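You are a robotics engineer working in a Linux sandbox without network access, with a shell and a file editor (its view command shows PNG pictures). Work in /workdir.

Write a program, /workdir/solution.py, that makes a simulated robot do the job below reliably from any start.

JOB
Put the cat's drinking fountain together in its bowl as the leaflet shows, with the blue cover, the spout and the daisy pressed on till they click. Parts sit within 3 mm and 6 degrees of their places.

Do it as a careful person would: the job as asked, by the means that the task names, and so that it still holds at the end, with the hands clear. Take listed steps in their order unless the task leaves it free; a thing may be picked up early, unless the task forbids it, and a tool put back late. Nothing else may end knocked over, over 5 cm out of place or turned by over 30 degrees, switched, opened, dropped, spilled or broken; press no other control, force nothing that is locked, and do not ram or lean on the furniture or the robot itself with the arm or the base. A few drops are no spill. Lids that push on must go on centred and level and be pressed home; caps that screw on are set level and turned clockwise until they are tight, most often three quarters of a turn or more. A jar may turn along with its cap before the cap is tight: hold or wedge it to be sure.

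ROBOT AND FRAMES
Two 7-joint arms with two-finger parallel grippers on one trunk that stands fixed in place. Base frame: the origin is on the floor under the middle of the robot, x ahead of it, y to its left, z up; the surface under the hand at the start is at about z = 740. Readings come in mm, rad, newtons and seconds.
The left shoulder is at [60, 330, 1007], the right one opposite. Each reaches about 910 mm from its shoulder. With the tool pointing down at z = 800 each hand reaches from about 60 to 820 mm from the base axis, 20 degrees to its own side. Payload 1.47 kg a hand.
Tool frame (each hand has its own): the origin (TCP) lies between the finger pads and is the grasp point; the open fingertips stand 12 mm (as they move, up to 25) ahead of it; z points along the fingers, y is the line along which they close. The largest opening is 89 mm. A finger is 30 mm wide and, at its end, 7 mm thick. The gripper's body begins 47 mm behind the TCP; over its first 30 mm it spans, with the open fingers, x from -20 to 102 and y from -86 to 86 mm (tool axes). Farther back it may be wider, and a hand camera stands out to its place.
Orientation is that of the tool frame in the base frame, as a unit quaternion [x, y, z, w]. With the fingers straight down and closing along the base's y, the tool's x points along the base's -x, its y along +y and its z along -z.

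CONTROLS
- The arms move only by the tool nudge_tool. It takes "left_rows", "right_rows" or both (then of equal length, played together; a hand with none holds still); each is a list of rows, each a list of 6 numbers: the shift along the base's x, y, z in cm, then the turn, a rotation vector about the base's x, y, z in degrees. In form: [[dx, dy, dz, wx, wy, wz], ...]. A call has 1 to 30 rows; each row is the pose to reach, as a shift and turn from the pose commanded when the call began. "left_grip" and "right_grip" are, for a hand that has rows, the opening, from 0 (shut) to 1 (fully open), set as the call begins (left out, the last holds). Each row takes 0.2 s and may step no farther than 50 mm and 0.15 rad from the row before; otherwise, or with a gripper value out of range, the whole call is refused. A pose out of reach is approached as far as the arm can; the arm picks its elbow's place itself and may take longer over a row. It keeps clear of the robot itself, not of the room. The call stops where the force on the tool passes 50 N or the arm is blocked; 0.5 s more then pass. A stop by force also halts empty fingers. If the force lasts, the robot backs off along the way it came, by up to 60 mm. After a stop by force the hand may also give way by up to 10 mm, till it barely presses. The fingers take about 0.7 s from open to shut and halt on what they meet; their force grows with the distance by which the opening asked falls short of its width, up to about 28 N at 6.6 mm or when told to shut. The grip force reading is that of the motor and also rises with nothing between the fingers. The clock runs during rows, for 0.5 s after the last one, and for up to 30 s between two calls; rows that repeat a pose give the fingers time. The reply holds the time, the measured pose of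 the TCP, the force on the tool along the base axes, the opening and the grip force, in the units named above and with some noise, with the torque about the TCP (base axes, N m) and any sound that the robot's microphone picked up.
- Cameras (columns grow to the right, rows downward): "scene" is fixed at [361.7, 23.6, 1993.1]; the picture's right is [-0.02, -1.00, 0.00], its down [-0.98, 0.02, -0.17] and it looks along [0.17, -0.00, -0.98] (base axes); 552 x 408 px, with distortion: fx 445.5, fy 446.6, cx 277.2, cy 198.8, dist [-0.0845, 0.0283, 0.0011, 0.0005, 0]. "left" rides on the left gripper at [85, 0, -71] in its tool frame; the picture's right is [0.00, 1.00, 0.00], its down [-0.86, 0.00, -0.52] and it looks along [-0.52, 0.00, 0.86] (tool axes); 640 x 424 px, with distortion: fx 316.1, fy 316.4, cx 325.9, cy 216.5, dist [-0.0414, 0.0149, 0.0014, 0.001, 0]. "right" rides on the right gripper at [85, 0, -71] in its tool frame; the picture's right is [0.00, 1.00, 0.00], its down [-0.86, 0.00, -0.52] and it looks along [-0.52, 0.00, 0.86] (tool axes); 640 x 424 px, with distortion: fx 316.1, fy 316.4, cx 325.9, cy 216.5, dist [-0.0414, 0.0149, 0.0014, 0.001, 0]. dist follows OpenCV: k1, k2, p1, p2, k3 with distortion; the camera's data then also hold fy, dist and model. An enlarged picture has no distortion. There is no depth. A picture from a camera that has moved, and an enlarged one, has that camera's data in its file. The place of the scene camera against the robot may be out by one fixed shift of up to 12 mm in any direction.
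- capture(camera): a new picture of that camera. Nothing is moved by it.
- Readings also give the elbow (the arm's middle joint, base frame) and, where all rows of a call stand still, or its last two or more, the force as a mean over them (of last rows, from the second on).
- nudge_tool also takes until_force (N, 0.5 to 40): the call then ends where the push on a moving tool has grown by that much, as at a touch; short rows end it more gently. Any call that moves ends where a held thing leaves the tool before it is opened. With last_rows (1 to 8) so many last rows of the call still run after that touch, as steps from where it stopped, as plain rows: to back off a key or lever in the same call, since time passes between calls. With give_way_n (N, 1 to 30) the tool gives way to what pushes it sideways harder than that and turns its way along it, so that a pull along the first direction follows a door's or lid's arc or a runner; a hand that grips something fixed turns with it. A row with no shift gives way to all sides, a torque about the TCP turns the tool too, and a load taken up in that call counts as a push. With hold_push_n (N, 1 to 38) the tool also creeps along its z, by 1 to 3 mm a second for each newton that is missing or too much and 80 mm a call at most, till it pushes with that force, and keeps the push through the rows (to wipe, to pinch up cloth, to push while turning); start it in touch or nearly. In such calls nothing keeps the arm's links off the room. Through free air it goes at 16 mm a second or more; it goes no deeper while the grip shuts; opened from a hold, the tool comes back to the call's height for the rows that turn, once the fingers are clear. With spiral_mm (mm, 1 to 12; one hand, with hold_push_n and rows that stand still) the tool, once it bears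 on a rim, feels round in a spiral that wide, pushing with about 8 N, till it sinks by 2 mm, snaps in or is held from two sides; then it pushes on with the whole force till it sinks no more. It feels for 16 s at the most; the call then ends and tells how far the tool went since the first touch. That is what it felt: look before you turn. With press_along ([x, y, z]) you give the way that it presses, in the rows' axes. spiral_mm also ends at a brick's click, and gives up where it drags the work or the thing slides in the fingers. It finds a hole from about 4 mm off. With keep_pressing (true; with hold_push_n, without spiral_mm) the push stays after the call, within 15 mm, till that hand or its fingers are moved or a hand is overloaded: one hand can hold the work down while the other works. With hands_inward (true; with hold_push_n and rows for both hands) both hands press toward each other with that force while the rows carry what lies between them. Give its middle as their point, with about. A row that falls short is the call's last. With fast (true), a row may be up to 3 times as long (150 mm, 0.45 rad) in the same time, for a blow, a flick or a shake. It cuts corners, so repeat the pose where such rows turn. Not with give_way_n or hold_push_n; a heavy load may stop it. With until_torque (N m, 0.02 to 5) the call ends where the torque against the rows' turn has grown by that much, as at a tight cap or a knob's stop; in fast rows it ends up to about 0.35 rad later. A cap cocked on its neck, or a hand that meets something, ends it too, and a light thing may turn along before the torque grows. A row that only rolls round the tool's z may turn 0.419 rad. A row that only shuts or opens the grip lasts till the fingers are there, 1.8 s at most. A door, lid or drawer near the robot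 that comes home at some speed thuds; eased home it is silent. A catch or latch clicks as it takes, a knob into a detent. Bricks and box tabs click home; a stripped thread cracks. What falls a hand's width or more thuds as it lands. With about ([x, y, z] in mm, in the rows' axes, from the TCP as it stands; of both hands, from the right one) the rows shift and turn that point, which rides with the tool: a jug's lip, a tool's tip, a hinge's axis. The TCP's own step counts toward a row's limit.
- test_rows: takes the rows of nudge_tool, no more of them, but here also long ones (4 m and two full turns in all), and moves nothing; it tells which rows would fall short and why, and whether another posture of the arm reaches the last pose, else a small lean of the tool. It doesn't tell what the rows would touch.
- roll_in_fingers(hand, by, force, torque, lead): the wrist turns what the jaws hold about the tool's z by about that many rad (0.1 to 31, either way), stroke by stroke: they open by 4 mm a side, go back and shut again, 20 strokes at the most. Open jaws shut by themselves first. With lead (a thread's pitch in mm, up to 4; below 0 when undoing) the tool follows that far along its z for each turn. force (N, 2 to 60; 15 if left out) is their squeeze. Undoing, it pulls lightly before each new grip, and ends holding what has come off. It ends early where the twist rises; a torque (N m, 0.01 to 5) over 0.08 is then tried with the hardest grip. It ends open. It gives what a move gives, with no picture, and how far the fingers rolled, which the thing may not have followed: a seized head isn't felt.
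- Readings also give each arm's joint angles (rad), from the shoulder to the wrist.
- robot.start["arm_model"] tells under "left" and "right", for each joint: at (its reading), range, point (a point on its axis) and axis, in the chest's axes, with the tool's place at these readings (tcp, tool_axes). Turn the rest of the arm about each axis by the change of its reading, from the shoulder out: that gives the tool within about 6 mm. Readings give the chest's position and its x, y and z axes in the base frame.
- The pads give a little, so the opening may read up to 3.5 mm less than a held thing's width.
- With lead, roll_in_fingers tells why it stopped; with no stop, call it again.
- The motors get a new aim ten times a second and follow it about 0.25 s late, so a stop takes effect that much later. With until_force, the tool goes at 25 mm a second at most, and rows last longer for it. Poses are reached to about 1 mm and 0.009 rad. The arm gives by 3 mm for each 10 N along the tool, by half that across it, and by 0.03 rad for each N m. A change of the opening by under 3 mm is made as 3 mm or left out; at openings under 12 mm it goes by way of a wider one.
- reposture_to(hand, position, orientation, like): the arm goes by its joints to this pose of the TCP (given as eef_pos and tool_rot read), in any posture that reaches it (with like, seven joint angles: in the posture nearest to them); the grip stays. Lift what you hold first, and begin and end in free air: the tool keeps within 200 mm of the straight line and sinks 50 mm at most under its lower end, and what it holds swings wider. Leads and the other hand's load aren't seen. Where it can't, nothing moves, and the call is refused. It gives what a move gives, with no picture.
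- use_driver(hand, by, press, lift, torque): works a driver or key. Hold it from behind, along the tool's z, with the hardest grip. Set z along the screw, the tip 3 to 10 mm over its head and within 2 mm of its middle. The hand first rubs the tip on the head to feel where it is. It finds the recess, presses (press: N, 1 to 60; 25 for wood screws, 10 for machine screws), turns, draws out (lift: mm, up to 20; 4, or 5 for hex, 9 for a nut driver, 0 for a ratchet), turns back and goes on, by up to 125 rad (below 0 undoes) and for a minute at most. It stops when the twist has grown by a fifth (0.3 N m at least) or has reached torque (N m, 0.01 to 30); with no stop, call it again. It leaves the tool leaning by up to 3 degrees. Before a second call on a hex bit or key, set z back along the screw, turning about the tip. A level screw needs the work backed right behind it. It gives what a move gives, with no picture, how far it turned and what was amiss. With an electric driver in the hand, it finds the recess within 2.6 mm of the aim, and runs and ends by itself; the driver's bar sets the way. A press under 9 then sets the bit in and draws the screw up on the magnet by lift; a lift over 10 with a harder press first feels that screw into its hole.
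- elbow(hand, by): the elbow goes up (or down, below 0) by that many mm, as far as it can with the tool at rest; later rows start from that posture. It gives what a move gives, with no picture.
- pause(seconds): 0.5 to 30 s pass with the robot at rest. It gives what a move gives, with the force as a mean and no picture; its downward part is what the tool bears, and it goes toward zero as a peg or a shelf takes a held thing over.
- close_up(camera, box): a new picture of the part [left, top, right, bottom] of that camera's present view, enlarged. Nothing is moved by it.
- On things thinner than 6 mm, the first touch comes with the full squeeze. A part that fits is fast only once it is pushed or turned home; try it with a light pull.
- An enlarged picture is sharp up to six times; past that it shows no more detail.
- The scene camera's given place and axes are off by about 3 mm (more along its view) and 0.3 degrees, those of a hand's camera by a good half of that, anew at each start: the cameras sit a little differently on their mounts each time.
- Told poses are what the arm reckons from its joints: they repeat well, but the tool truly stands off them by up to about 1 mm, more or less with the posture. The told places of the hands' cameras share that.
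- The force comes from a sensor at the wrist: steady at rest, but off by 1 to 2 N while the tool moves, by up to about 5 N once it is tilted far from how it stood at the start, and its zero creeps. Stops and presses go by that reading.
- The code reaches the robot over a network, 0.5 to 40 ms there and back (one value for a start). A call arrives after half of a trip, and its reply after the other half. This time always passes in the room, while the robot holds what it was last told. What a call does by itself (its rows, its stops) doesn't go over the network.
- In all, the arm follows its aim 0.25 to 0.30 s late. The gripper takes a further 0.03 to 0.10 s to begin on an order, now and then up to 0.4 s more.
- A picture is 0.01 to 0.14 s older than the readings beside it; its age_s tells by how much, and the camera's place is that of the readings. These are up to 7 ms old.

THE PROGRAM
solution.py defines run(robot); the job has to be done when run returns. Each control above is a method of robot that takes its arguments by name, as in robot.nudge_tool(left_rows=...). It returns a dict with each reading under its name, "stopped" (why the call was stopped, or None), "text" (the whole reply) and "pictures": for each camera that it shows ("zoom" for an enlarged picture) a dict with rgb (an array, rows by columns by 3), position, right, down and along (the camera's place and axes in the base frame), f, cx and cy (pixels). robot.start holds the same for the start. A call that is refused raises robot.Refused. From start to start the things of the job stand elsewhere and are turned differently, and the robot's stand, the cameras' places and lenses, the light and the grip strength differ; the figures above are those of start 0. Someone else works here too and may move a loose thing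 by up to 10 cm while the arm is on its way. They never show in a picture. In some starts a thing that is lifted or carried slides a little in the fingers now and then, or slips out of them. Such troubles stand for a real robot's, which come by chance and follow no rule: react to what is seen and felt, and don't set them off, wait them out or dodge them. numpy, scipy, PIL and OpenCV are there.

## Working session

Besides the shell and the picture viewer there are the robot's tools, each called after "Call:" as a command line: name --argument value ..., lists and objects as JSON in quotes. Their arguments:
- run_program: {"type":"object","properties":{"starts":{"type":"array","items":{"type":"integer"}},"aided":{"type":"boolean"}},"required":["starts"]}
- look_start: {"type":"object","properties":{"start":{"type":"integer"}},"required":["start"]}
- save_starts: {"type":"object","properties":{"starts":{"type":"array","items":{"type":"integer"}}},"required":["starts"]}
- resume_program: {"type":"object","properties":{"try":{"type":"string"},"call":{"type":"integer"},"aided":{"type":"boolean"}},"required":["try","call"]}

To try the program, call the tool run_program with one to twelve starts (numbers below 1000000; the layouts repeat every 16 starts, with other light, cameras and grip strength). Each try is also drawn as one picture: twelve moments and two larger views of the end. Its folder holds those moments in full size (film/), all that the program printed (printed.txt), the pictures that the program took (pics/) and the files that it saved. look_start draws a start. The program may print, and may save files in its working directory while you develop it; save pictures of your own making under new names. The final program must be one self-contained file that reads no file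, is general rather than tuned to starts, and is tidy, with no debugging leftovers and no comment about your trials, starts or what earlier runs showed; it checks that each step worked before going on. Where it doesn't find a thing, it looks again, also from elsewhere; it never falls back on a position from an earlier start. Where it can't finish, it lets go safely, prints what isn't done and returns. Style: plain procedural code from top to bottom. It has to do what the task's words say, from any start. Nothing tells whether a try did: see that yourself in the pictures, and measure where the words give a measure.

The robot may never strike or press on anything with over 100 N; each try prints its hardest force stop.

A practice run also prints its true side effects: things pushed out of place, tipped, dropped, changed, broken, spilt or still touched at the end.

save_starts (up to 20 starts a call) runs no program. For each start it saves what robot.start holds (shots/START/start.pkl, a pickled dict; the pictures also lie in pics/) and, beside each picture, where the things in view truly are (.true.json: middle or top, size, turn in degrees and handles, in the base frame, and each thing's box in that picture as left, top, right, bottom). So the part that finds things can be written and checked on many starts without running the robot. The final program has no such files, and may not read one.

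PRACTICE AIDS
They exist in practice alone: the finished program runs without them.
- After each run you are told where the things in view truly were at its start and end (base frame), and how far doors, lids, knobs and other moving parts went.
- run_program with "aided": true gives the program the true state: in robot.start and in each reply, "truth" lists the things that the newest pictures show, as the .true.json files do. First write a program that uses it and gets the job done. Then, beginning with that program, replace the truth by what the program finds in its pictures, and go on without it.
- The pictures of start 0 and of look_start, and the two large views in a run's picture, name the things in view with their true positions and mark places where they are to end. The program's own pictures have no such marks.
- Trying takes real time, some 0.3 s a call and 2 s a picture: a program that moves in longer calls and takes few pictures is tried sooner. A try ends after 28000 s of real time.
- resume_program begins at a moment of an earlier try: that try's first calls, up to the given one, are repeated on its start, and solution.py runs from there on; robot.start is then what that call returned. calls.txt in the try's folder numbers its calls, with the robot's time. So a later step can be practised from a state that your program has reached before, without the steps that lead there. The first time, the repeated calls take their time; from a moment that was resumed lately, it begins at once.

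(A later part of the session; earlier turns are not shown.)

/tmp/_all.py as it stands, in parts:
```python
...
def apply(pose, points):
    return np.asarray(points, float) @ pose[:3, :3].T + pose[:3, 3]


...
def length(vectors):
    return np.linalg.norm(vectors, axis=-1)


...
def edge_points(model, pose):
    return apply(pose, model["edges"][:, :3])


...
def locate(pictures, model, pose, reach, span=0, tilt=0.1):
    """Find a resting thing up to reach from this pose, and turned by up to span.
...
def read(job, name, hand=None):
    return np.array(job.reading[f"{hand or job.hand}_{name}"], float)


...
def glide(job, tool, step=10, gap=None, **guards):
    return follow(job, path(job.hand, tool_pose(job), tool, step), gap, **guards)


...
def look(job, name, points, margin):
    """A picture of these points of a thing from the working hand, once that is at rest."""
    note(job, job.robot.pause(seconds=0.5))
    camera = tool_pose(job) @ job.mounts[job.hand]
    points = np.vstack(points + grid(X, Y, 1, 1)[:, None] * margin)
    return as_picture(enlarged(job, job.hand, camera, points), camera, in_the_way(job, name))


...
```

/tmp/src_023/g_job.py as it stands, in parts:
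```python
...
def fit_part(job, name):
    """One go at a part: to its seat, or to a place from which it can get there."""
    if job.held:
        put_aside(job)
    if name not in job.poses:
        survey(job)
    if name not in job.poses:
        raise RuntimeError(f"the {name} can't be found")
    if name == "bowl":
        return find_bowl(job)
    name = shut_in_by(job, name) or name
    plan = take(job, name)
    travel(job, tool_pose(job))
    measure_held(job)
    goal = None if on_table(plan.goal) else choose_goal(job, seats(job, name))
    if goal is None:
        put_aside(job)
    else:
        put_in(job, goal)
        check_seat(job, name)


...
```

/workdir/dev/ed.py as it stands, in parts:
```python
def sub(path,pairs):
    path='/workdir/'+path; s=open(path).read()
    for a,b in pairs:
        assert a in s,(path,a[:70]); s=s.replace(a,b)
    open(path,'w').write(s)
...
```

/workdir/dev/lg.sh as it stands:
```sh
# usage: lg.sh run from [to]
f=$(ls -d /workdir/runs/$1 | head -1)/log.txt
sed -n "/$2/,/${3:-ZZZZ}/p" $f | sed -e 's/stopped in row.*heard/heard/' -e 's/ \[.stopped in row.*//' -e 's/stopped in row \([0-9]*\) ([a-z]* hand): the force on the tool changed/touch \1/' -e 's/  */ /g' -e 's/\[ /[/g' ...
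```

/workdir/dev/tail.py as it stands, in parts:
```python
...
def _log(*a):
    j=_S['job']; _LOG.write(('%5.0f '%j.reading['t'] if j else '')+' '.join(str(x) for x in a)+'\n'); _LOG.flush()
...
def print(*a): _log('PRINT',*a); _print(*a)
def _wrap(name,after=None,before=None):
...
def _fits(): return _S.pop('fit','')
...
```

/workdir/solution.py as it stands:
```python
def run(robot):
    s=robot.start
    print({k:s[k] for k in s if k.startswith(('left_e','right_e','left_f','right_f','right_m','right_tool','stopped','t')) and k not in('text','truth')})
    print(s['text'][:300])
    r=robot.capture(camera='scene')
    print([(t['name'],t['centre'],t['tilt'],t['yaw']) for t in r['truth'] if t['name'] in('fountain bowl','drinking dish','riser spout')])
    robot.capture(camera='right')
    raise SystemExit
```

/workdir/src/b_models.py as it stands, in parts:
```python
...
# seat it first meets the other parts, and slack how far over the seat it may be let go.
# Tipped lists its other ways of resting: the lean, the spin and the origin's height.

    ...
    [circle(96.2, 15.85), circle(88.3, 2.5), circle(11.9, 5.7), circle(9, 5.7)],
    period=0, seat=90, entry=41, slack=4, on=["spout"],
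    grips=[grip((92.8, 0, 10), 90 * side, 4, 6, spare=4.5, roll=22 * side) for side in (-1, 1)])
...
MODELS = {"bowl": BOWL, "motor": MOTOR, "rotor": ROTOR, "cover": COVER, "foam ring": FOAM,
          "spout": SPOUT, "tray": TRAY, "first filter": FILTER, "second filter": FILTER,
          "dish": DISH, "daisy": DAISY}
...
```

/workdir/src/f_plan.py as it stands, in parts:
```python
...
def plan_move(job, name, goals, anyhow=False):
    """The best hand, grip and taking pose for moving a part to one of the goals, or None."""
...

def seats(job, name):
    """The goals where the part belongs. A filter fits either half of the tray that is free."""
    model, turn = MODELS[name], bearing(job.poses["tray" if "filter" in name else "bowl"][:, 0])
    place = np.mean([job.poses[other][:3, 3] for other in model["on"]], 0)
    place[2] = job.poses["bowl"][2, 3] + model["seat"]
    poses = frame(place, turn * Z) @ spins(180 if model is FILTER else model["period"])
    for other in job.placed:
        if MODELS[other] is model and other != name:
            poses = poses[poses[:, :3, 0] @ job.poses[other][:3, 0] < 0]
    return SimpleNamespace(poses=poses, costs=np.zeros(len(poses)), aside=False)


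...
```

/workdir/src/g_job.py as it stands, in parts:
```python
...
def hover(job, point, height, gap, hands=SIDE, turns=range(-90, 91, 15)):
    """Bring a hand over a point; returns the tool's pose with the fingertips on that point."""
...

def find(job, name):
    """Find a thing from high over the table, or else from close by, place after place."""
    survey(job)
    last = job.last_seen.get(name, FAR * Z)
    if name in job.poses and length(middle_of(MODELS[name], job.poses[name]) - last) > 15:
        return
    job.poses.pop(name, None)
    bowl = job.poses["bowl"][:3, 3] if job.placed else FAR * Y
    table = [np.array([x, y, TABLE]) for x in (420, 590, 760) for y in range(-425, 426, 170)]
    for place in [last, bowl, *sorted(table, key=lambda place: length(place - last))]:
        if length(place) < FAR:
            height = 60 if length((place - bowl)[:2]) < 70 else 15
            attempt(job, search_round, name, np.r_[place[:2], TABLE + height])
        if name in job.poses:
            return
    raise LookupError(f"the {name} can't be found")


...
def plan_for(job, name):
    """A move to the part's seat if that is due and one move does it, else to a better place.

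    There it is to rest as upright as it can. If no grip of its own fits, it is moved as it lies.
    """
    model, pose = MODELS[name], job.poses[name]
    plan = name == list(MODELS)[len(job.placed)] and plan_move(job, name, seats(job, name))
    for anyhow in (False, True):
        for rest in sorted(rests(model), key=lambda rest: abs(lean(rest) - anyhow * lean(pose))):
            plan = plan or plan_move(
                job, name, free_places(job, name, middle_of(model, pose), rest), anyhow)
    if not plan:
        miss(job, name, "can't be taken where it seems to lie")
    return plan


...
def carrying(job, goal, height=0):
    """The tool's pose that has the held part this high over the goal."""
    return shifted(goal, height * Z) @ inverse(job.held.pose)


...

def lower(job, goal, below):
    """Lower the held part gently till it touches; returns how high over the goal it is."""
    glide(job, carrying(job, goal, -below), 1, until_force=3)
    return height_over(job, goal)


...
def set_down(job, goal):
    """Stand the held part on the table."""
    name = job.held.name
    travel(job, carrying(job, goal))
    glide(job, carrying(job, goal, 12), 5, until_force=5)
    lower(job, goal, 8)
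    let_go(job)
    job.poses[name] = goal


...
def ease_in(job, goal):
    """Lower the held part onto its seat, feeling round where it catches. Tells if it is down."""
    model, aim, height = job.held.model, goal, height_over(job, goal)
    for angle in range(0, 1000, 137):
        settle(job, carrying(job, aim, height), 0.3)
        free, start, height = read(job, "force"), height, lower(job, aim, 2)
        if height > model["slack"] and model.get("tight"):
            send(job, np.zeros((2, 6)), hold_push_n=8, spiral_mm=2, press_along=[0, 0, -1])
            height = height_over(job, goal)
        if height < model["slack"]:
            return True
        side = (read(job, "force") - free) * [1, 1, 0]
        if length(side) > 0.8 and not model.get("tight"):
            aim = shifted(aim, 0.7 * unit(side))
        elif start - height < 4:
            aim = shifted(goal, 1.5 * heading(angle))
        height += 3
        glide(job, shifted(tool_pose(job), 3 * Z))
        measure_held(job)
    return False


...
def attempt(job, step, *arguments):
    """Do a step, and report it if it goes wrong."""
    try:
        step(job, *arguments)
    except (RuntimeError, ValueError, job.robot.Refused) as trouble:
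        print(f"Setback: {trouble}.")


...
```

Call:
resume_program --try "051_start5030" --call 420 --aided true

```text
start 5030: the program ran to its end; ended at 698 s after 2 calls; force stops 0; side effects: cf dish is still touched; picture: runs/053_start5030/film.png
truly, at the start (base frame, mm): cordless pump motor middle [721.0, 116.0, 756.0], turned 43.0 degrees; pump rotor middle [546.0, 85.0, 753.0], turned -147.0 degrees; foam ring middle [811.0, -45.0, 749.0], turned -117.0 degrees; filter tray middle [768.0, 337.0, 753.0], turned 115.0 degrees; carbon filter middle [433.0, -10.0, 752.0], turned 173.0 degrees; carbon filter middle [526.0, -347.0, 752.0], turned -28.0 degrees; drinking dish middle [745.0, -379.0, 748.0], turned 61.0 degrees; rotor cover middle [476.0, 342.0, 753.0], turned -38.0 degrees; riser spout middle [594.0, -195.0, 779.0], turned -65.0 degrees; plastic daisy middle [464.0, -206.0, 754.0], turned 109.0 degrees; fountain bowl middle [630.0, -50.0, 785.0], turned -90.0 degrees
truly, at the end (base frame, mm): cordless pump motor middle [628.0, -55.0, 766.0], turned 92.0 degrees; pump rotor middle [626.0, -57.0, 777.0], turned -145.0 degrees; foam ring middle [625.0, -57.0, 789.0], turned -113.0 degrees; filter tray middle [627.0, -55.0, 813.0], turned 92.0 degrees; carbon filter middle [629.0, -99.0, 815.0], turned -86.0 degrees; carbon filter middle [623.0, -14.0, 815.0], turned 93.0 degrees; drinking dish middle [621.0, -57.0, 865.0], turned 82.0 degrees; rotor cover middle [626.0, -57.0, 793.0], turned -66.0 degrees; riser spout middle [624.0, -58.0, 834.0], turned -49.0 degrees; plastic daisy middle [464.0, -206.0, 754.0], turned 109.0 degrees; fountain bowl middle [628.0, -54.0, 785.0], turned -87.0 degrees
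{'stopped': "stopped in row 5 (right hand): the force on the tool changed by as much as was asked; the commanded pose now lies on the row's line, as far along as the tool got", 't': 698.1, 'left_eef_pos': [200.2, 490.5, 1000.0], 'left_force': [0.5, 0.0, 0.3], 'left_finger_gap': 69.9, 'left_elbow': [-184.8, 484.3, 1077.0], 'right_eef_pos': [554.4, 23.5, 858.9], 'right_tool_rot': [0.871, 0.368, 0.13, 0.298], 'right_force': [3.9, 1.3, -1.3], 'right_moment': [-0.04, -0.02, 0.29], 'right_finger_gap': 3.5, 'right_elbow': [200.0, -175.0, 1219.0], 'stopped in row 5 (right hand)': "the force on the tool changed by as much as was asked; the commanded pose now lies on the row's line, as far along as the tool got"}
t: 698.1
left_eef_pos: [200.2, 490.5, 1000.0]
left_tool_rot: [0.911, 0.413, 0.003, 0.002]
left_force: [0.5, 0.0, 0.3]
left_moment: [-0.01, 0.04, 0.01]
left_finger_gap: 69.9
left_grasp_force: 0.2
left_joint angles: [0.452, -1.473, -0.649, 2.594, -0.689, 1.899, 0.963]
left_elbow: [-184.8, 484.3, 1077.
[('drinking dish', [621.0, -57.0, 865.0], 21, 82.0), ('riser spout', [624.0, -58.0, 834.0], 4, -49.0), ('fountain bowl', [628.0, -54.0, 785.0], 0, -87.0)]
```

```bash
cd /workdir; ls runs/053_start5030/pics; cat > dev/jam_stat.py <<'E'
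import glob,re,numpy as np
rows=[]
for d in sorted(glob.glob('/workdir/runs/0[2-9]*/log.txt')):
    L=open(d).read().split('\n'); part=None
    for i,l in enumerate(L):
        m=re.search(r'PART (.*) call',l)
        if m: part=m[1]
        if part in('dish','tray') and 'eased' in l:
            lo=[x for x in L[max(0,i-3):i] if 'lowered' in x]
            nx=[x for x in L[i:i+8] if 'measure' in x]
            if not lo or not nx: continue
            m=re.search(r'moved \[(.*?)\]',nx[0]); F=re.search(r'F \[(.*?)\]',lo[-1])
            mv=np.array(m[1].split(),float)[:2] if m else np.array([99,99.])
            rows.append((part,d.split('/')[-2],np.hypot(*mv),np.array(F[1].split(),float),lo[-1].split()[3]))
for p in('dish','tray'):
    R=[r for r in rows if r[0]==p]; print(p,len(R))
    for r in R:
        if r[2]>2.3 or np.hypot(*r[3][:2])>1.8: print('  ',r[1],'moved %.1f'%r[2],r[3],r[4])
E
python3 dev/jam_stat.py; python3 - <<'E'
import cv2,numpy as np,glob
a=cv2.imread(glob.glob('/workdir/runs/053_start5030/pics/*right.png')[-1]); b=cv2.imread('/workdir/runs/051_start5030/pics/463_zoom.png'); c=cv2.imread('/workdir/runs/051_start5030/pics/461_zoom.png'); d=cv2.imread('/workdir/runs/051_start5030/pics/457_zoom.png')
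cv2.imwrite('/tmp/m.png',np.vstack([np.hstack([d,c]),np.hstack([b,a])]))
E
```

```text
471_scene.json
471_scene.png
472_right.json
472_right.png
dish 50
   034_start122 moved 4.6 [ 1.4 -2.  -1.2] 2.0
tray 50
   034_start120 moved 3.4 [0.5 0.3 0.4] 0.0Traceback (most recent call last):
  File "<stdin>", line 3, in <module>
    return _nx.concatenate(arrs, 1, dtype=dtype, casting=casting)
           ~~~~~~~~~~~~~~~^^^^^^^^^^^^^^^^^^^^^^^^^^^^^^^^^^^^^^^
ValueError: all the input array dimensions except for the concatenation axis must match exactly, but along dimension 0, the array at index 0 has size 422 and the array at index 1 has size 424
```

View /tmp/m.png

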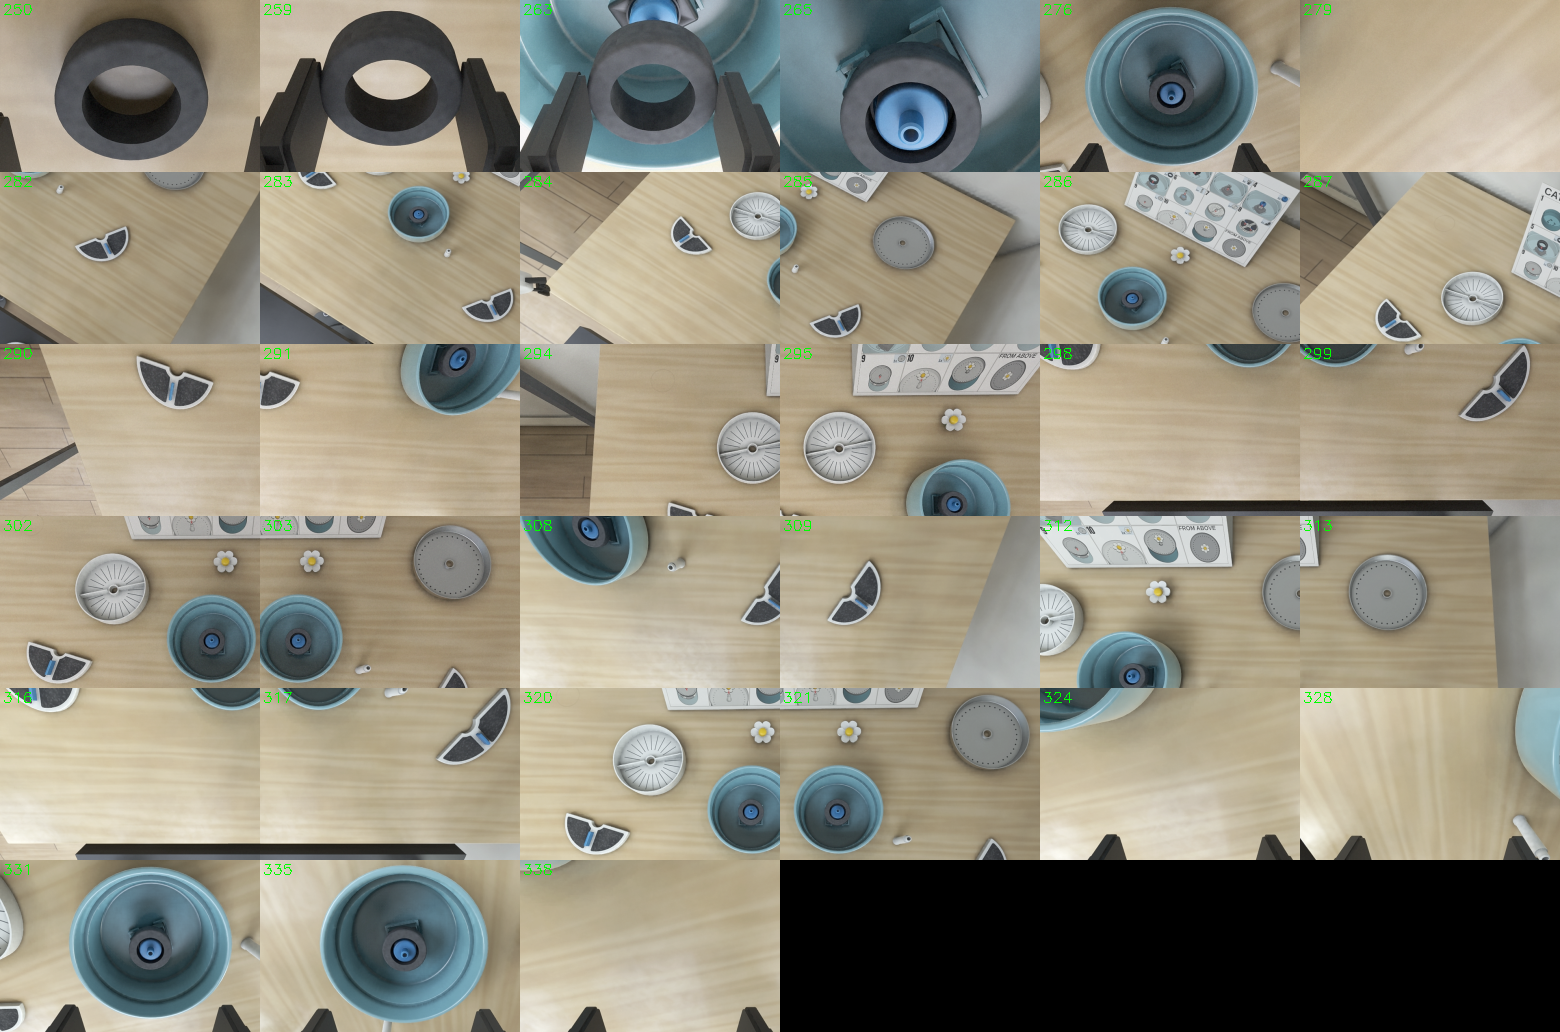

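```bash
cd /workdir; python3 - <<'E'
import cv2,numpy as np,glob
R=lambda f:cv2.resize(cv2.imread(f),(640,424))
a=R('/workdir/runs/053_start5030/pics/472_right.png'); b,c,d=[R(f'/workdir/runs/051_start5030/pics/{n}_zoom.png') for n in (463,461,457)]
cv2.imwrite('/tmp/m.png',np.vstack([np.hstack([d,c]),np.hstack([b,a])]))
E
sh dev/lg.sh 034_start122 "PART dish" "PART daisy" | cut -c1-200 | tail -12; grep -h "^.*reply.*F" runs/052_start5030/log.txt | head -3
```

```text
 610 held #138 q 0.72 n 332 #139 q 0.75 n 332 #140 q 0.75 n 332 moved [0.1 -0.4 -0.1] [0.3 0 -0 ] gap 4.8 | true d [0.2 1.8] z 875.0 yaw -121.0 tilt 1
 614 held #141 q 0.72 n 321 #142 q 0.76 n 322 #143 q 0.76 n 321 moved [0.1 -0.3 -0.1] [0.2 0.1 -0 ] gap 4.8 | true d [-0.8 1.9] z 862.0 yaw -121.0 tilt 0
 617 measure spout #144 q 0.92 n 86 [630 100.5 793.1] yaw 1.1 lean 0.0 moved [0.5 -1 0.1] | true d [0.9 -0.5] z 793.0 yaw -85.0 tilt 0
 621 reply [542.7, 149.1, 880.8] F [0.3, -0.9, -1.4] gap 4.5 touch; the commanded pose now lies on the r []
 625 lowered to 22.8 off [0.6 0.6] F [0.3 -0.9 -1.4]
 627 held #145 q 0.29 n 259 #146 q 0.78 n 277 #147 q 0.77 n 277 moved [0.2 3.2 -6.9] [-4.6 0.1 -0 ] gap 4.5 | true d [-0.7 2.2] z 852.0 yaw -121.0 tilt 5
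 633 reply [544.7, 146.5, 861.4] F [1.4, -2.0, -1.2] gap 4.5 touch; the commanded pose now lies on the r []
 638 lowered to 2.0 off [0.5 -1.5] F [1.4 -2 -1.2]
 638 eased True 2.0
 656 measure spout #148 q 0.76 n 176 [629.6 95.9 793 ] yaw 1.1 lean 0.0 moved [-0.3 -4.6 0 ] | true d [-0.4 -2.1] z 794.0 yaw -85.0 tilt 2
 657 measure dish #149 q 0.88 n 455 [631.1 95.8 830.2] yaw 46.1 lean 0.2 moved [1.4 -0 0.2] | true d [0 -1.1] z 830.0 yaw -122.0 tilt 0
 657 PART daisy call 390 real 770
   88    reply [629.1, -50.3, 783.6] F [0.1, 0.4, 0.4] gap 49.9 touch; the commanded pose now lies on the ro []
  140    reply [631.4, -50.9, 806.9] F [-0.5, 0.3, 0.8] gap 18.3 touch; the commanded pose now lies on the ro []
  194    reply [630.2, -50.3, 810.8] F [0.1, 0.2, 0.9] gap 29.6 touch; the commanded pose now lies on the ro []
```

View /tmp/m.png

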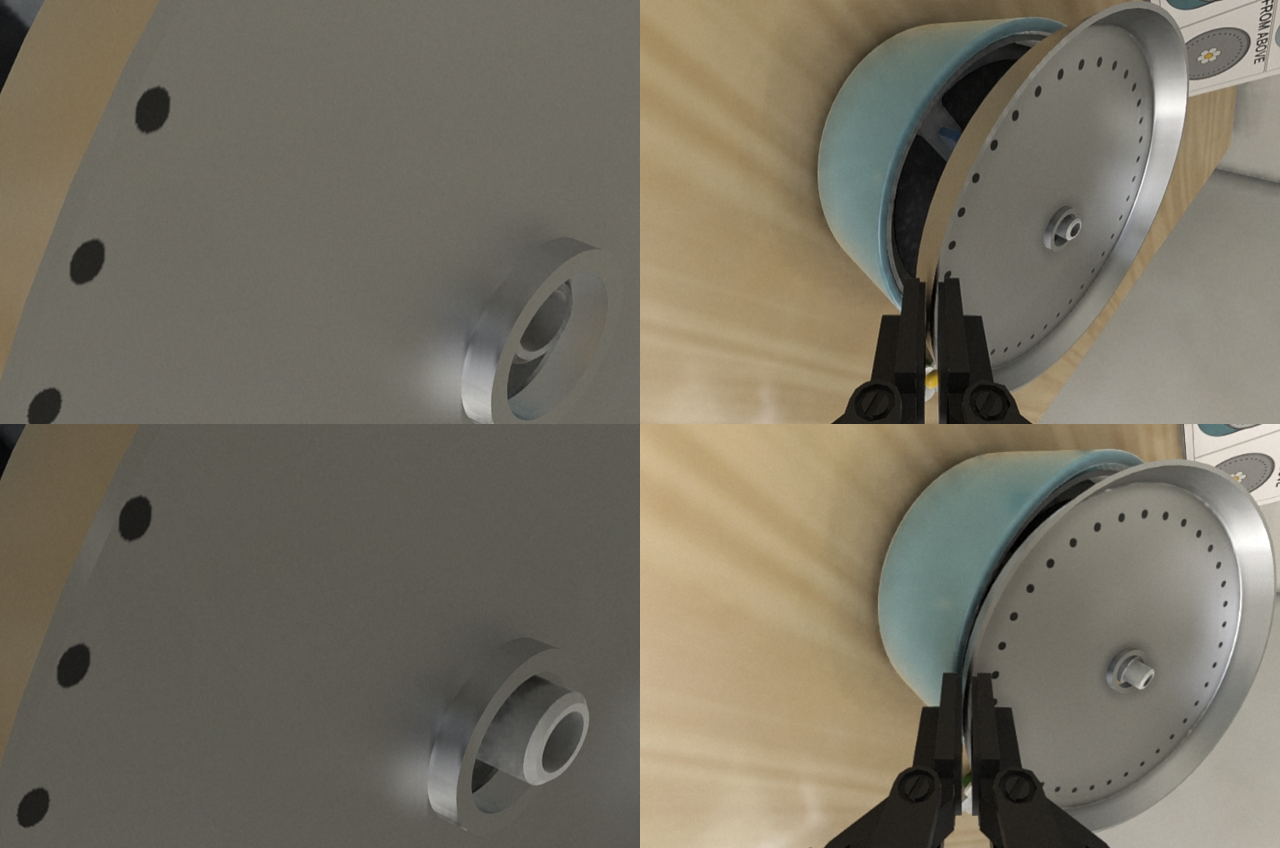

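```bash
cd /workdir; cat > dev/probe.py <<'E'
import numpy as np
def run(robot):
    def show(tag,r):
        t=robot.capture(camera='scene')['truth']
        print(tag,r['right_eef_pos'],'F',r['right_force'],'M',r['right_moment'],'gap',r['right_finger_gap'],r['stopped'] and r['stopped'][:20],[(x['centre'],x['tilt']) for x in t if x['name'] in('drinking dish','riser spout')])
    def go(d,**k):
        d=np.array(d,float); n=int(max(1,np.linalg.norm(d)))
        rows=[[*(d*(i+1)/n/10),0,0,0] for i in range(n)]
        return robot.nudge_tool(right_rows=rows+rows[-1:]*2,**k)
    show('start',robot.pause(seconds=0.5))
    for k in range(4): show('down',go([0,0,-2],until_force=3))
    show('pause',robot.pause(seconds=0.5))
    show('up',go([0,0,8]))
    for a in (0,137,274,51):
        off=1.5*np.array([np.cos(np.radians(a)),np.sin(np.radians(a)),0])
        show('side %d'%a,go(off))
        show('  down',go([0,0,-7],until_force=3))
        show('  up',go([0,0,7])); go(-off)
E
cp dev/probe.py solution.py
```

```text
(no output)
```

Call:
resume_program --try "051_start5030" --call 418 --aided true

```text
start 5030: the program ran to its end; ended at 728 s after 42 calls; force stops 0; side effects: cf dish is still touched; picture: runs/054_start5030/film.png
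truly, at the start (base frame, mm): cordless pump motor middle [721.0, 116.0, 756.0], turned 43.0 degrees; pump rotor middle [546.0, 85.0, 753.0], turned -147.0 degrees; foam ring middle [811.0, -45.0, 749.0], turned -117.0 degrees; filter tray middle [768.0, 337.0, 753.0], turned 115.0 degrees; carbon filter middle [433.0, -10.0, 752.0], turned 173.0 degrees; carbon filter middle [526.0, -347.0, 752.0], turned -28.0 degrees; drinking dish middle [745.0, -379.0, 748.0], turned 61.0 degrees; rotor cover middle [476.0, 342.0, 753.0], turned -38.0 degrees; riser spout middle [594.0, -195.0, 779.0], turned -65.0 degrees; plastic daisy middle [464.0, -206.0, 754.0], turned 109.0 degrees; fountain bowl middle [630.0, -50.0, 785.0], turned -90.0 degrees
truly, at the end (base frame, mm): cordless pump motor middle [629.0, -50.0, 764.0], turned 90.0 degrees; pump rotor middle [630.0, -49.0, 775.0], turned -151.0 degrees; foam ring middle [629.0, -50.0, 787.0], turned -117.0 degrees; filter tray middle [630.0, -50.0, 813.0], turned 90.0 degrees; carbon filter middle [630.0, -92.0, 815.0], turned -90.0 degrees; carbon filter middle [630.0, -8.0, 815.0], turned 90.0 degrees; drinking dish middle [629.0, -50.0, 858.0], turned 92.0 degrees; rotor cover middle [629.0, -50.0, 792.0], turned -68.0 degrees; riser spout middle [629.0, -50.0, 832.0], turned -51.0 degrees; plastic daisy middle [464.0, -206.0, 754.0], turned 109.0 degrees; fountain bowl middle [630.0, -50.0, 785.0], turned -90.0 degrees
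[630.0, -50.0, 832.0], 0)]
down [554.7, 23.6, 890.7] F [0.6, 0.1, -1.3] M [0.15, 0.15, -0.03] gap 5.2 None [([630.0, -51.0, 860.0], 4), ([630.0, -50.0, 832.0], 0)]
down [554.0, 24.2, 888.6] F [0.2, 0.1, -1.4] M [0.14, 0.09, 0.01] gap 5.2 None [([629.0, -51.0, 858.0], 5), ([629.0, -50.0, 832.0], 0)]
down [553.9, 24.0, 886.4] F [0.3, 0.2, -1.3] M [0.13, 0.12, -0.01] gap 5.2 None [([629.0, -51.0, 856.0], 5), ([629.0, -50.0, 832.0], 0)]
down [554.2, 24.1, 884.2] F [0.2, 0.1, -1.3] M [0.14, 0.11, -0.01] gap 5.2 None [([629.0, -51.0, 853.0], 5), ([630.0, -50.0, 832.0], 0)]
pause [554.2, 24.1, 884.3] F [0.3, 0.0, -1.3] M [0.16, 0.11, 0.0] gap 5.2 None [([629.0, -51.0, 853.0], 5), ([630.0, -50.0, 832.0], 0)]
up [554.2, 23.8, 891.9] F [0.4, 0.1, -1.5] M [0.13, 0.1, -0.01] gap 5.2 None [([629.0, -51.0, 860.0], 5), ([629.0, -50.0, 832.0], 0)]
side 0 [555.5, 24.5, 892.5] F [-0.1, 0.0, -1.5] M [0.14, 0.05, 0.02] gap 5.2 None [([630.0, -50.0, 860.0], 5), ([630.0, -50.0, 832.0], 0)]
  down [555.7, 24.3, 885.2] F [0.1, 0.1, -1.3] M [0.13, 0.1, 0.0] gap 5.2 None [([630.0, -50.0, 853.0], 6), ([630.0, -50.0, 832.0], 0)]
  up [555.5, 23.9, 891.9] F [-0.1, -0.1, -1.5] M [0.15, 0.06, 0.02] gap 5.2 None [([630.0, -51.0, 860.0], 6), ([630.0, -50.0, 832.0], 0)]
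side 137 [552.8, 25.3, 892.2] F [0.5, -0.3, -1.6] M [0.17, 0.11, 0.01] gap 5.2 None [([628.0, -49.0, 860.0], 6), ([629.0, -49.0, 832.0], 1)]
  down [553.7, 25.0, 885.4] F [0.6, 0.1, -1.5] M [0.11, 0.12, -0.02] gap 5.2 None [([628.0, -50.0, 853.0], 6), ([629.0, -49.0, 832.0], 0)]
  up [552.9, 25.0, 892.8] F [0.3, -0.2, -1.5] M [0.13, 0.06, 0.03] gap 5.2 None [([628.0, -50.0, 860.0], 6), ([629.0, -49.0, 832.0], 1)]
side 274 [554.8, 22.8, 892.1] F [0.2, 0.3, -1.5] M [0.14, 0.09, 0.03] gap 5.2 None [([629.0, -52.0, 859.0], 6), ([629.0, -50.0, 832.0], 0)]
  down [555.0, 23.1, 885.4] F [0.3, 0.2, -1.3] M [0.14, 0.1, 0.02] gap 5.2 None [([630.0, -52.0, 853.0], 6), ([629.0, -50.0, 832.0], 0)]
  up [554.1, 22.8, 892.6] F [0.2, -0.1, -1.5] M [0.15, 0.09, 0.0] gap 5.2 None [([629.0, -52.0, 859.0], 6), ([629.0, -51.0, 832.0], 1)]
side 51 [554.8, 25.2, 892.1] F [0.1, -0.2, -1.4] M [0.17, 0.09, 0.02] gap 5.2 None [([630.0, -49.0, 858.0], 7), ([629.0, -50.0, 832.0], 0)]
  down [555.2, 25.1, 885.5] F [0.1, 0.0, -1.5] M [0.14, 0.09, 0.01] gap 5.2 None [([630.0, -49.0, 851.0], 7), ([629.0, -50.0, 832.0], 0)]
  up [555.5, 25.1, 892.3] F [0.2, 0.0, -1.3] M [0.15, 0.11, 0.0] gap 5.2 None [([630.0, -49.0, 858.0], 7), ([629.0, -50.0, 832.0], 0)]
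```

```bash
cd /workdir; head -3 runs/054_start5030/printed.txt; sed -n 412,424p runs/051_start5030/calls.txt; grep -h "  held" runs/04[0-9]*/log.txt runs/052*/log.txt runs/034*/log.txt | grep "n 3[0-9][0-9]" | grep "z 8[5-9]\|z 9[0-9]" | grep -o "gap.*" | awk '{print $2,$NF}' | sort | uniq -c | sort -k2,2n -k3,3n | awk '{printf "%s:%s/%s  ",$1,$2,$3}'
```

```text
start [554.5, 23.7, 892.6] F [0.3, 0.0, -1.5] M [0.15, 0.1, 0.0] gap 5.2 None [([629.0, -51.0, 862.0], 4), ([630.0, -50.0, 832.0], 0)]
down [554.7, 23.6, 890.7] F [0.6, 0.1, -1.3] M [0.15, 0.15, -0.03] gap 5.2 None [([630.0, -51.0, 860.0], 4), ([630.0, -50.0, 832.0], 0)]
down [554.0, 24.2, 888.6] F [0.2, 0.1, -1.4] M [0.14, 0.09, 0.01] gap 5.2 None [([629.0, -51.0, 858.0], 5), ([629.0, -50.0, 832.0], 0)]
412 683.2 s pause
413 683.2 s close_up
414 686.3 s pause
415 686.3 s close_up
416 687.7 s nudge_tool
417 688.8 s nudge_tool
418 690.0 s nudge_tool
419 696.5 s nudge_tool
420 698.1 s nudge_tool
421 699.6 s nudge_tool
422 701.5 s nudge_tool
423 703.1 s nudge_tool
424 706.0 s nudge_tool
4:4.0/0  5:4.0/1  5:4.1/1  5:4.3/0  10:4.3/1  3:4.4/0  8:4.4/1  1:4.5/0  20:4.8/0  23:4.8/1  5:4.9/0  4:4.9/1  
```

```bash
cd /workdir; cat > dev/probe.py <<'E'
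import numpy as np
def run(robot):
    def show(tag,r):
        t=robot.capture(camera='scene')['truth']
        print(r['right_eef_pos'][2],r['right_force'],r['right_moment'],r['right_finger_gap'],r['stopped'] and 'S',[(x['centre'],x['tilt'],x['yaw']) for x in t if x['name'] in('drinking dish',)])
    def go(d,**k):
        d=np.array(d,float); n=int(max(1,np.linalg.norm(d)))
        rows=[[*(d*(i+1)/n/10),0,0,0] for i in range(n)]
        return robot.nudge_tool(right_rows=rows+rows[-1:]*2,**k)
    for k in (12,4,4,4,4,3,3): show('down',go([0,0,-k],until_force=3))
    robot.capture(camera='right')
E
cp dev/probe.py solution.py
```

```text
(no output)
```

Call:
resume_program --try "051_start5030" --call 418 --aided true

```text
start 5030: the program ran to its end; ended at 703 s after 15 calls; force stops 0; side effects: cf dish is still touched; picture: runs/055_start5030/film.png
truly, at the start (base frame, mm): cordless pump motor middle [721.0, 116.0, 756.0], turned 43.0 degrees; pump rotor middle [546.0, 85.0, 753.0], turned -147.0 degrees; foam ring middle [811.0, -45.0, 749.0], turned -117.0 degrees; filter tray middle [768.0, 337.0, 753.0], turned 115.0 degrees; carbon filter middle [433.0, -10.0, 752.0], turned 173.0 degrees; carbon filter middle [526.0, -347.0, 752.0], turned -28.0 degrees; drinking dish middle [745.0, -379.0, 748.0], turned 61.0 degrees; rotor cover middle [476.0, 342.0, 753.0], turned -38.0 degrees; riser spout middle [594.0, -195.0, 779.0], turned -65.0 degrees; plastic daisy middle [464.0, -206.0, 754.0], turned 109.0 degrees; fountain bowl middle [630.0, -50.0, 785.0], turned -90.0 degrees
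truly, at the end (base frame, mm): filter tray middle [630.0, -51.0, 813.0], turned 90.0 degrees; drinking dish middle [629.0, -52.0, 844.0], turned 91.0 degrees; riser spout middle [630.0, -51.0, 832.0], turned -52.0 degrees; plastic daisy middle [464.0, -206.0, 754.0], turned 109.0 degrees; fountain bowl middle [630.0, -50.0, 785.0], turned -90.0 degrees
880.8 [0.1, 0.0, -1.2] [0.16, 0.1, 0.02] 5.2 None [([629.0, -51.0, 850.0], 5, 92.0)]
876.7 [0.3, -0.1, -1.4] [0.16, 0.11, 0.0] 5.2 None [([629.0, -51.0, 846.0], 5, 92.0)]
872.1 [0.2, 0.2, -0.9] [0.09, 0.07, -0.01] 5.2 None [([630.0, -51.0, 843.0], 3, 92.0)]
868.7 [0.3, 0.3, -0.7] [0.1, 0.1, -0.02] 4.9 None [([630.0, -51.0, 842.0], 2, 92.0)]
864.4 [0.3, 0.4, -0.8] [0.1, 0.1, -0.02] 4.9 None [([630.0, -51.0, 840.0], 1, 92.0)]
862.0 [0.0, 0.5, -1.0] [0.08, 0.05, 0.0] 4.9 None [([630.0, -51.0, 838.0], 0, 92.0)]
861.0 [0.6, 0.1, -0.4] [0.14, 0.09, 0.04] 4.9 S [([629.0, -52.0, 844.0], 4, 91.0)]
```

View /workdir/runs/051_start5030/film.png

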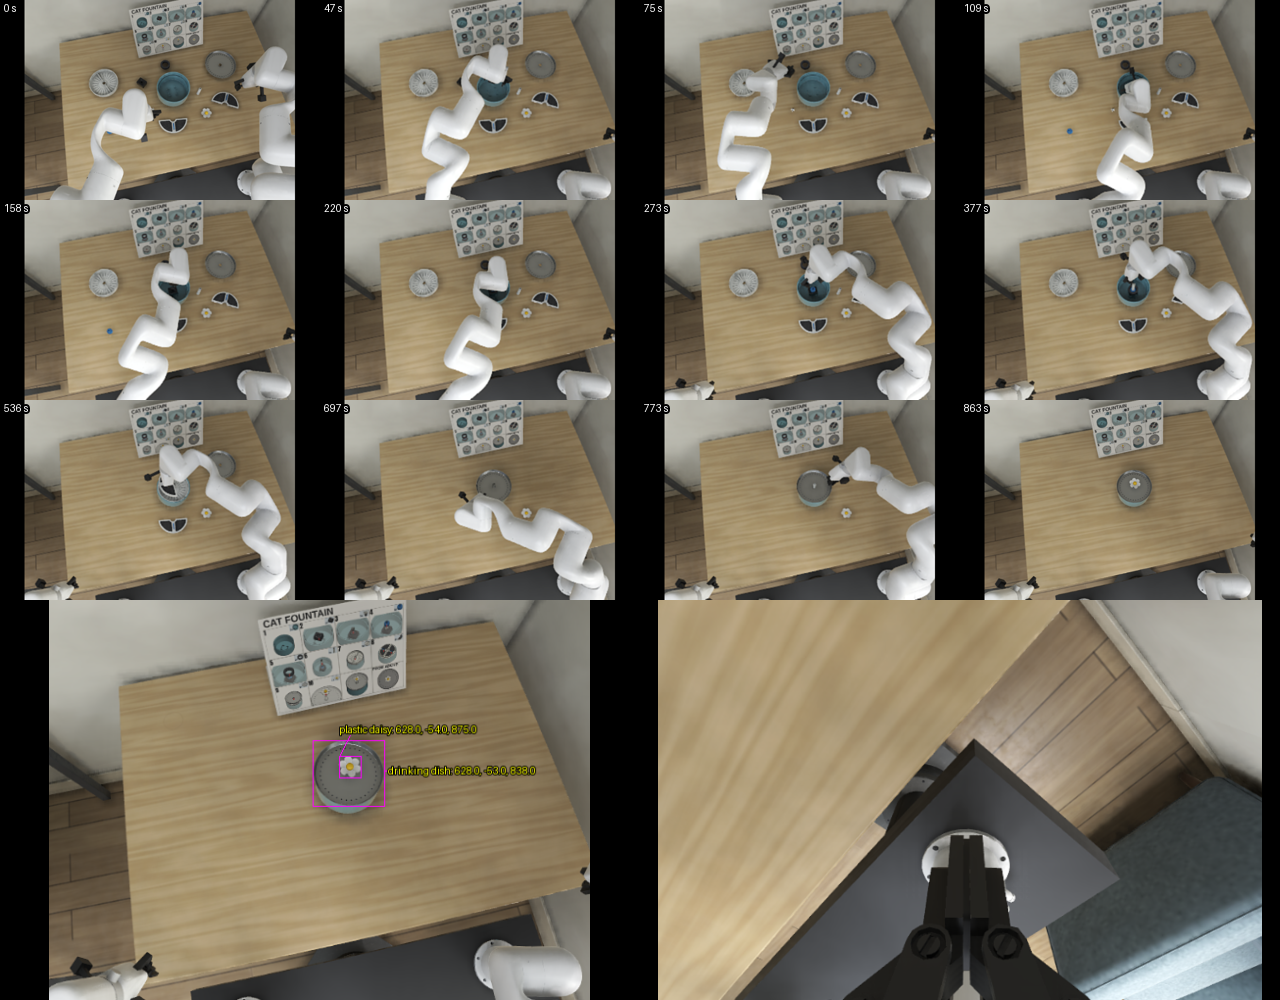

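```bash
cd /workdir; cat > /tmp/e.py <<'E'
exec(open('/workdir/dev/ed.py').read())
sub('src/b_models.py',[
("period=0, seat=90, entry=41, slack=4, on=","period=0, seat=90, entry=41, slack=4, short=2.5, on="),
("""# Tipped lists its other ways""","""# One that would lever over the bowl's rim if pushed home is let go short of its seat.
# Tipped lists its other ways"""),
])
sub('src/g_job.py',[
('''def lower(job, goal, below):
    """Lower the held part gently till it touches; returns how high over the goal it is."""
    glide(job, carrying(job, goal, -below), 1, until_force=3)
''','''def lower(job, goal, height):
    """Lower the held part gently till it touches; returns how high over the goal it is."""
    glide(job, carrying(job, goal, height), 1, until_force=3)
'''),
("    lower(job, goal, 8)\n","    lower(job, goal, -8)\n"),
('''        free, start, height = read(job, "force"), height, lower(job, aim, 2)
''','''        free, start, height = read(job, "force"), height, lower(job, aim, model.get("short", -2))
'''),
('''def find(job, name):
''','''def search_seat(job, name):
    """Look whether a thing that fell has dropped right into its seat."""
    model, goals = MODELS[name], seats(job, name).poses[:2]
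    hover(job, apply(goals[0], model["height"] * Z), 100 if model["wide"] else 55, 70)
    picture = look(job, name, np.vstack([edge_points(model, goal) for goal in goals]), 7)
    share, pose = max((locate([picture], model, goal, 5, 30, 2)[::-1] for goal in goals), key=first)
    if share > 0.6:
        job.poses[name] = pose


def find(job, name):
'''),
('''    job.poses.pop(name, None)
    bowl = job''','''    job.poses.pop(name, None)
    if job.placed and is_due(job, name):
        attempt(job, search_seat, name)
    bowl = job'''),
('''        if length(place) < FAR:
            height''','''        if name not in job.poses and length(place) < FAR:
            height'''),
('''        if name in job.poses:
            return
    raise LookupError(f"the {name} can't be found")''','''    if name not in job.poses:
        raise LookupError(f"the {name} can't be found")'''),
('''    plan = name == list(MODELS)[len(job.placed)] and plan_move(job, name, seats(job, name))''',
'''    plan = is_due(job, name) and plan_move(job, name, seats(job, name))'''),
])
sub('src/f_plan.py',[('''def seats(job, name):''','''def is_due(job, name):
    return name == list(MODELS)[len(job.placed)]


def seats(job, name):''')])
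E
python3 /tmp/e.py
cat > dev/x_seat.py <<'E'

def _probe_seat(j,n,tag):
    old=j.poses.pop(n); hand=j.hand
    try: search_seat(j,n)
    finally: j.poses[n]=old
    _log('SEAT',tag,n,_fits())
_done=set()
def _before(j,n):
    if n!='bowl' and n not in _done and not j.held and n in j.poses: _done.add(n); _probe_seat(j,n,'empty')
_wrap('fit_part',None,_before)
_wrap('check_seat',None,lambda j,n:_probe_seat(j,n,'full'))
E
sh dev/build.sh; cat dev/x_seat.py >> solution.py
```

```text
1872 solution.py
```

Call:
run_program --starts '[5024,2001,3044,5023]' --aided true

```text
start 5024: the program ran to its end; ended at 1231 s after 774 calls; force stops 0; side effects: none; picture: runs/056_start5024/film.png
truly, at the start (base frame, mm): cordless pump motor middle [555.0, 206.0, 756.0], turned 174.0 degrees; pump rotor middle [425.0, -96.0, 753.0], turned -178.0 degrees; foam ring middle [462.0, 99.0, 749.0], turned -107.0 degrees; filter tray middle [768.0, 250.0, 753.0], turned 12.0 degrees; carbon filter middle [575.0, 386.0, 752.0], turned 163.0 degrees; carbon filter middle [486.0, -357.0, 752.0], turned -124.0 degrees; drinking dish middle [839.0, -380.0, 748.0], turned 30.0 degrees; rotor cover middle [490.0, -96.0, 753.0], turned 33.0 degrees; riser spout middle [569.0, -146.0, 779.0], turned -101.0 degrees; plastic daisy middle [836.0, -29.0, 754.0], turned 122.0 degrees; fountain bowl middle [630.0, 0.0, 785.0], turned -90.0 degrees
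truly, at the end (base frame, mm): cordless pump motor middle [630.0, 1.0, 764.0], turned -91.0 degrees; pump rotor middle [630.0, 1.0, 775.0], turned -149.0 degrees; foam ring middle [630.0, 1.0, 787.0], turned -105.0 degrees; filter tray middle [630.0, 1.0, 813.0], turned 90.0 degrees; carbon filter middle [630.0, 44.0, 815.0], turned 90.0 degrees; drinking dish middle [631.0, 1.0, 838.0], turned 29.0 degrees; rotor cover middle [630.0, 1.0, 792.0], turned 19.0 degrees; riser spout middle [630.0, 1.0, 832.0], turned -89.0 degrees; plastic daisy middle [630.0, 1.0, 875.0], turned 91.0 degrees
Setback: the motor slipped out of the fingers.
Setback: the motor slipped out of the fingers.
Setback: the motor slipped out of the fingers.
Setback: the motor doesn't go into its place.
Setback: the motor slipped out of the fingers.
Setback: the second filter slipped out of the fingers.
Setback: the second filter slipped out of the fingers.
The fountain is together.

start 2001: the program ran to its end; ended at 935 s after 569 calls; force stops 0; side effects: none; picture: runs/056_start2001/film.png
truly, at the start (base frame, mm): cordless pump motor middle [435.0, -12.0, 756.0], turned -124.0 degrees; pump rotor middle [570.0, 207.0, 753.0], turned -173.0 degrees; foam ring middle [465.0, -128.0, 749.0], turned 32.0 degrees; filter tray middle [732.0, 308.0, 753.0], turned -95.0 degrees; carbon filter middle [368.0, 253.0, 752.0], turned -97.0 degrees; carbon filter middle [506.0, -360.0, 752.0], turned 146.0 degrees; drinking dish middle [752.0, -349.0, 748.0], turned 91.0 degrees; rotor cover middle [814.0, -72.0, 753.0], turned -102.0 degrees; riser spout middle [751.0, -51.0, 779.0], turned -56.0 degrees; plastic daisy middle [707.0, 162.0, 754.0], turned -147.0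 degrees; fountain bowl middle [630.0, 0.0, 785.0], turned -90.0 degrees
truly, at the end (base frame, mm): cordless pump motor middle [630.0, 1.0, 764.0], turned -89.0 degrees; pump rotor middle [630.0, 0.0, 775.0], turned 149.0 degrees; foam ring middle [629.0, 0.0, 787.0], turned 17.0 degrees; filter tray middle [630.0, 0.0, 813.0], turned -90.0 degrees; carbon filter middle [630.0, 42.0, 815.0], turned 90.0 degrees; drinking dish middle [630.0, 0.0, 838.0], turned 122.0 degrees; plastic daisy middle [630.0, 1.0, 875.0], turned -149.0 degrees
The fountain is together.

start 3044: the program ran to its end; ended at 881 s after 541 calls; force stops 0; side effects: none; picture: runs/056_start3044/film.png
truly, at the start (base frame, mm): cordless pump motor middle [734.0, 253.0, 756.0], turned 92.0 degrees; pump rotor middle [409.0, 125.0, 753.0], turned -124.0 degrees; foam ring middle [374.0, -137.0, 749.0], turned 86.0 degrees; filter tray middle [735.0, 455.0, 753.0], turned -118.0 degrees; carbon filter middle [520.0, 306.0, 752.0], turned 153.0 degrees; carbon filter middle [473.0, -308.0, 752.0], turned 60.0 degrees; drinking dish middle [769.0, -249.0, 748.0], turned 64.0 degrees; rotor cover middle [470.0, 121.0, 753.0], turned -130.0 degrees; riser spout middle [568.0, -75.0, 779.0], turned -117.0 degrees; plastic daisy middle [435.0, -28.0, 754.0], turned -57.0 degrees; fountain bowl middle [630.0, 100.0, 785.0], turned -90.0 degrees
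truly, at the end (base frame, mm): cordless pump motor middle [629.0, 100.0, 764.0], turned -90.0 degrees; pump rotor middle [629.0, 100.0, 775.0], turned -88.0 degrees; foam ring middle [629.0, 100.0, 787.0], turned 146.0 degrees; filter tray middle [630.0, 100.0, 813.0], turned -90.0 degrees; carbon filter middle [630.0, 142.0, 815.0], turned 89.0 degrees; drinking dish middle [629.0, 101.0, 838.0], turned 94.0 degrees; rotor cover middle [629.0, 100.0, 792.0], turned -86.0 degrees; riser spout middle [629.0, 100.0, 832.0], turned -102.0 degrees; plastic daisy middle [629.0, 100.0, 875.0], turned -31.0 degrees
Setback: the motor is no longer where it was.
The fountain is together.

start 5023: the program ran to its end; ended at 838 s after 517 calls; force stops 0; side effects: none; picture: runs/056_start5023/film.png
truly, at the start (base frame, mm): cordless pump motor middle [523.0, 152.0, 756.0], turned -141.0 degrees; pump rotor middle [749.0, -143.0, 753.0], turned 159.0 degrees; foam ring middle [781.0, -38.0, 749.0], turned -107.0 degrees; filter tray middle [731.0, 337.0, 753.0], turned -160.0 degrees; carbon filter middle [458.0, 295.0, 752.0], turned 16.0 degrees; carbon filter middle [437.0, 5.0, 752.0], turned -174.0 degrees; drinking dish middle [696.0, -445.0, 748.0], turned 49.0 degrees; rotor cover middle [777.0, 83.0, 753.0], turned 71.0 degrees; riser spout middle [656.0, -188.0, 779.0], turned -103.0 degrees; plastic daisy middle [542.0, -232.0, 754.0], turned -24.0 degrees; fountain bowl middle [630.0, 0.0, 785.0], turned -90.0 degrees
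truly, at the end (base frame, mm): cordless pump motor middle [629.0, 0.0, 764.0], turned -89.0 degrees; pump rotor middle [629.0, 0.0, 775.0], turned 144.0 degrees; filter tray middle [631.0, 0.0, 813.0], turned -90.0 degrees; carbon filter middle [630.0, -43.0, 815.0], turned -90.0 degrees; carbon filter middle [631.0, 42.0, 815.0], turned 90.0 degrees; drinking dish middle [630.0, -1.0, 838.0], turned 94.0 degrees; rotor cover middle [629.0, 0.0, 792.0], turned 41.0 degrees; riser spout middle [629.0, 0.0, 832.0], turned -88.0 degrees; plastic daisy middle [629.0, 0.0, 875.0], turned 30.0 degrees
The fountain is together.
```

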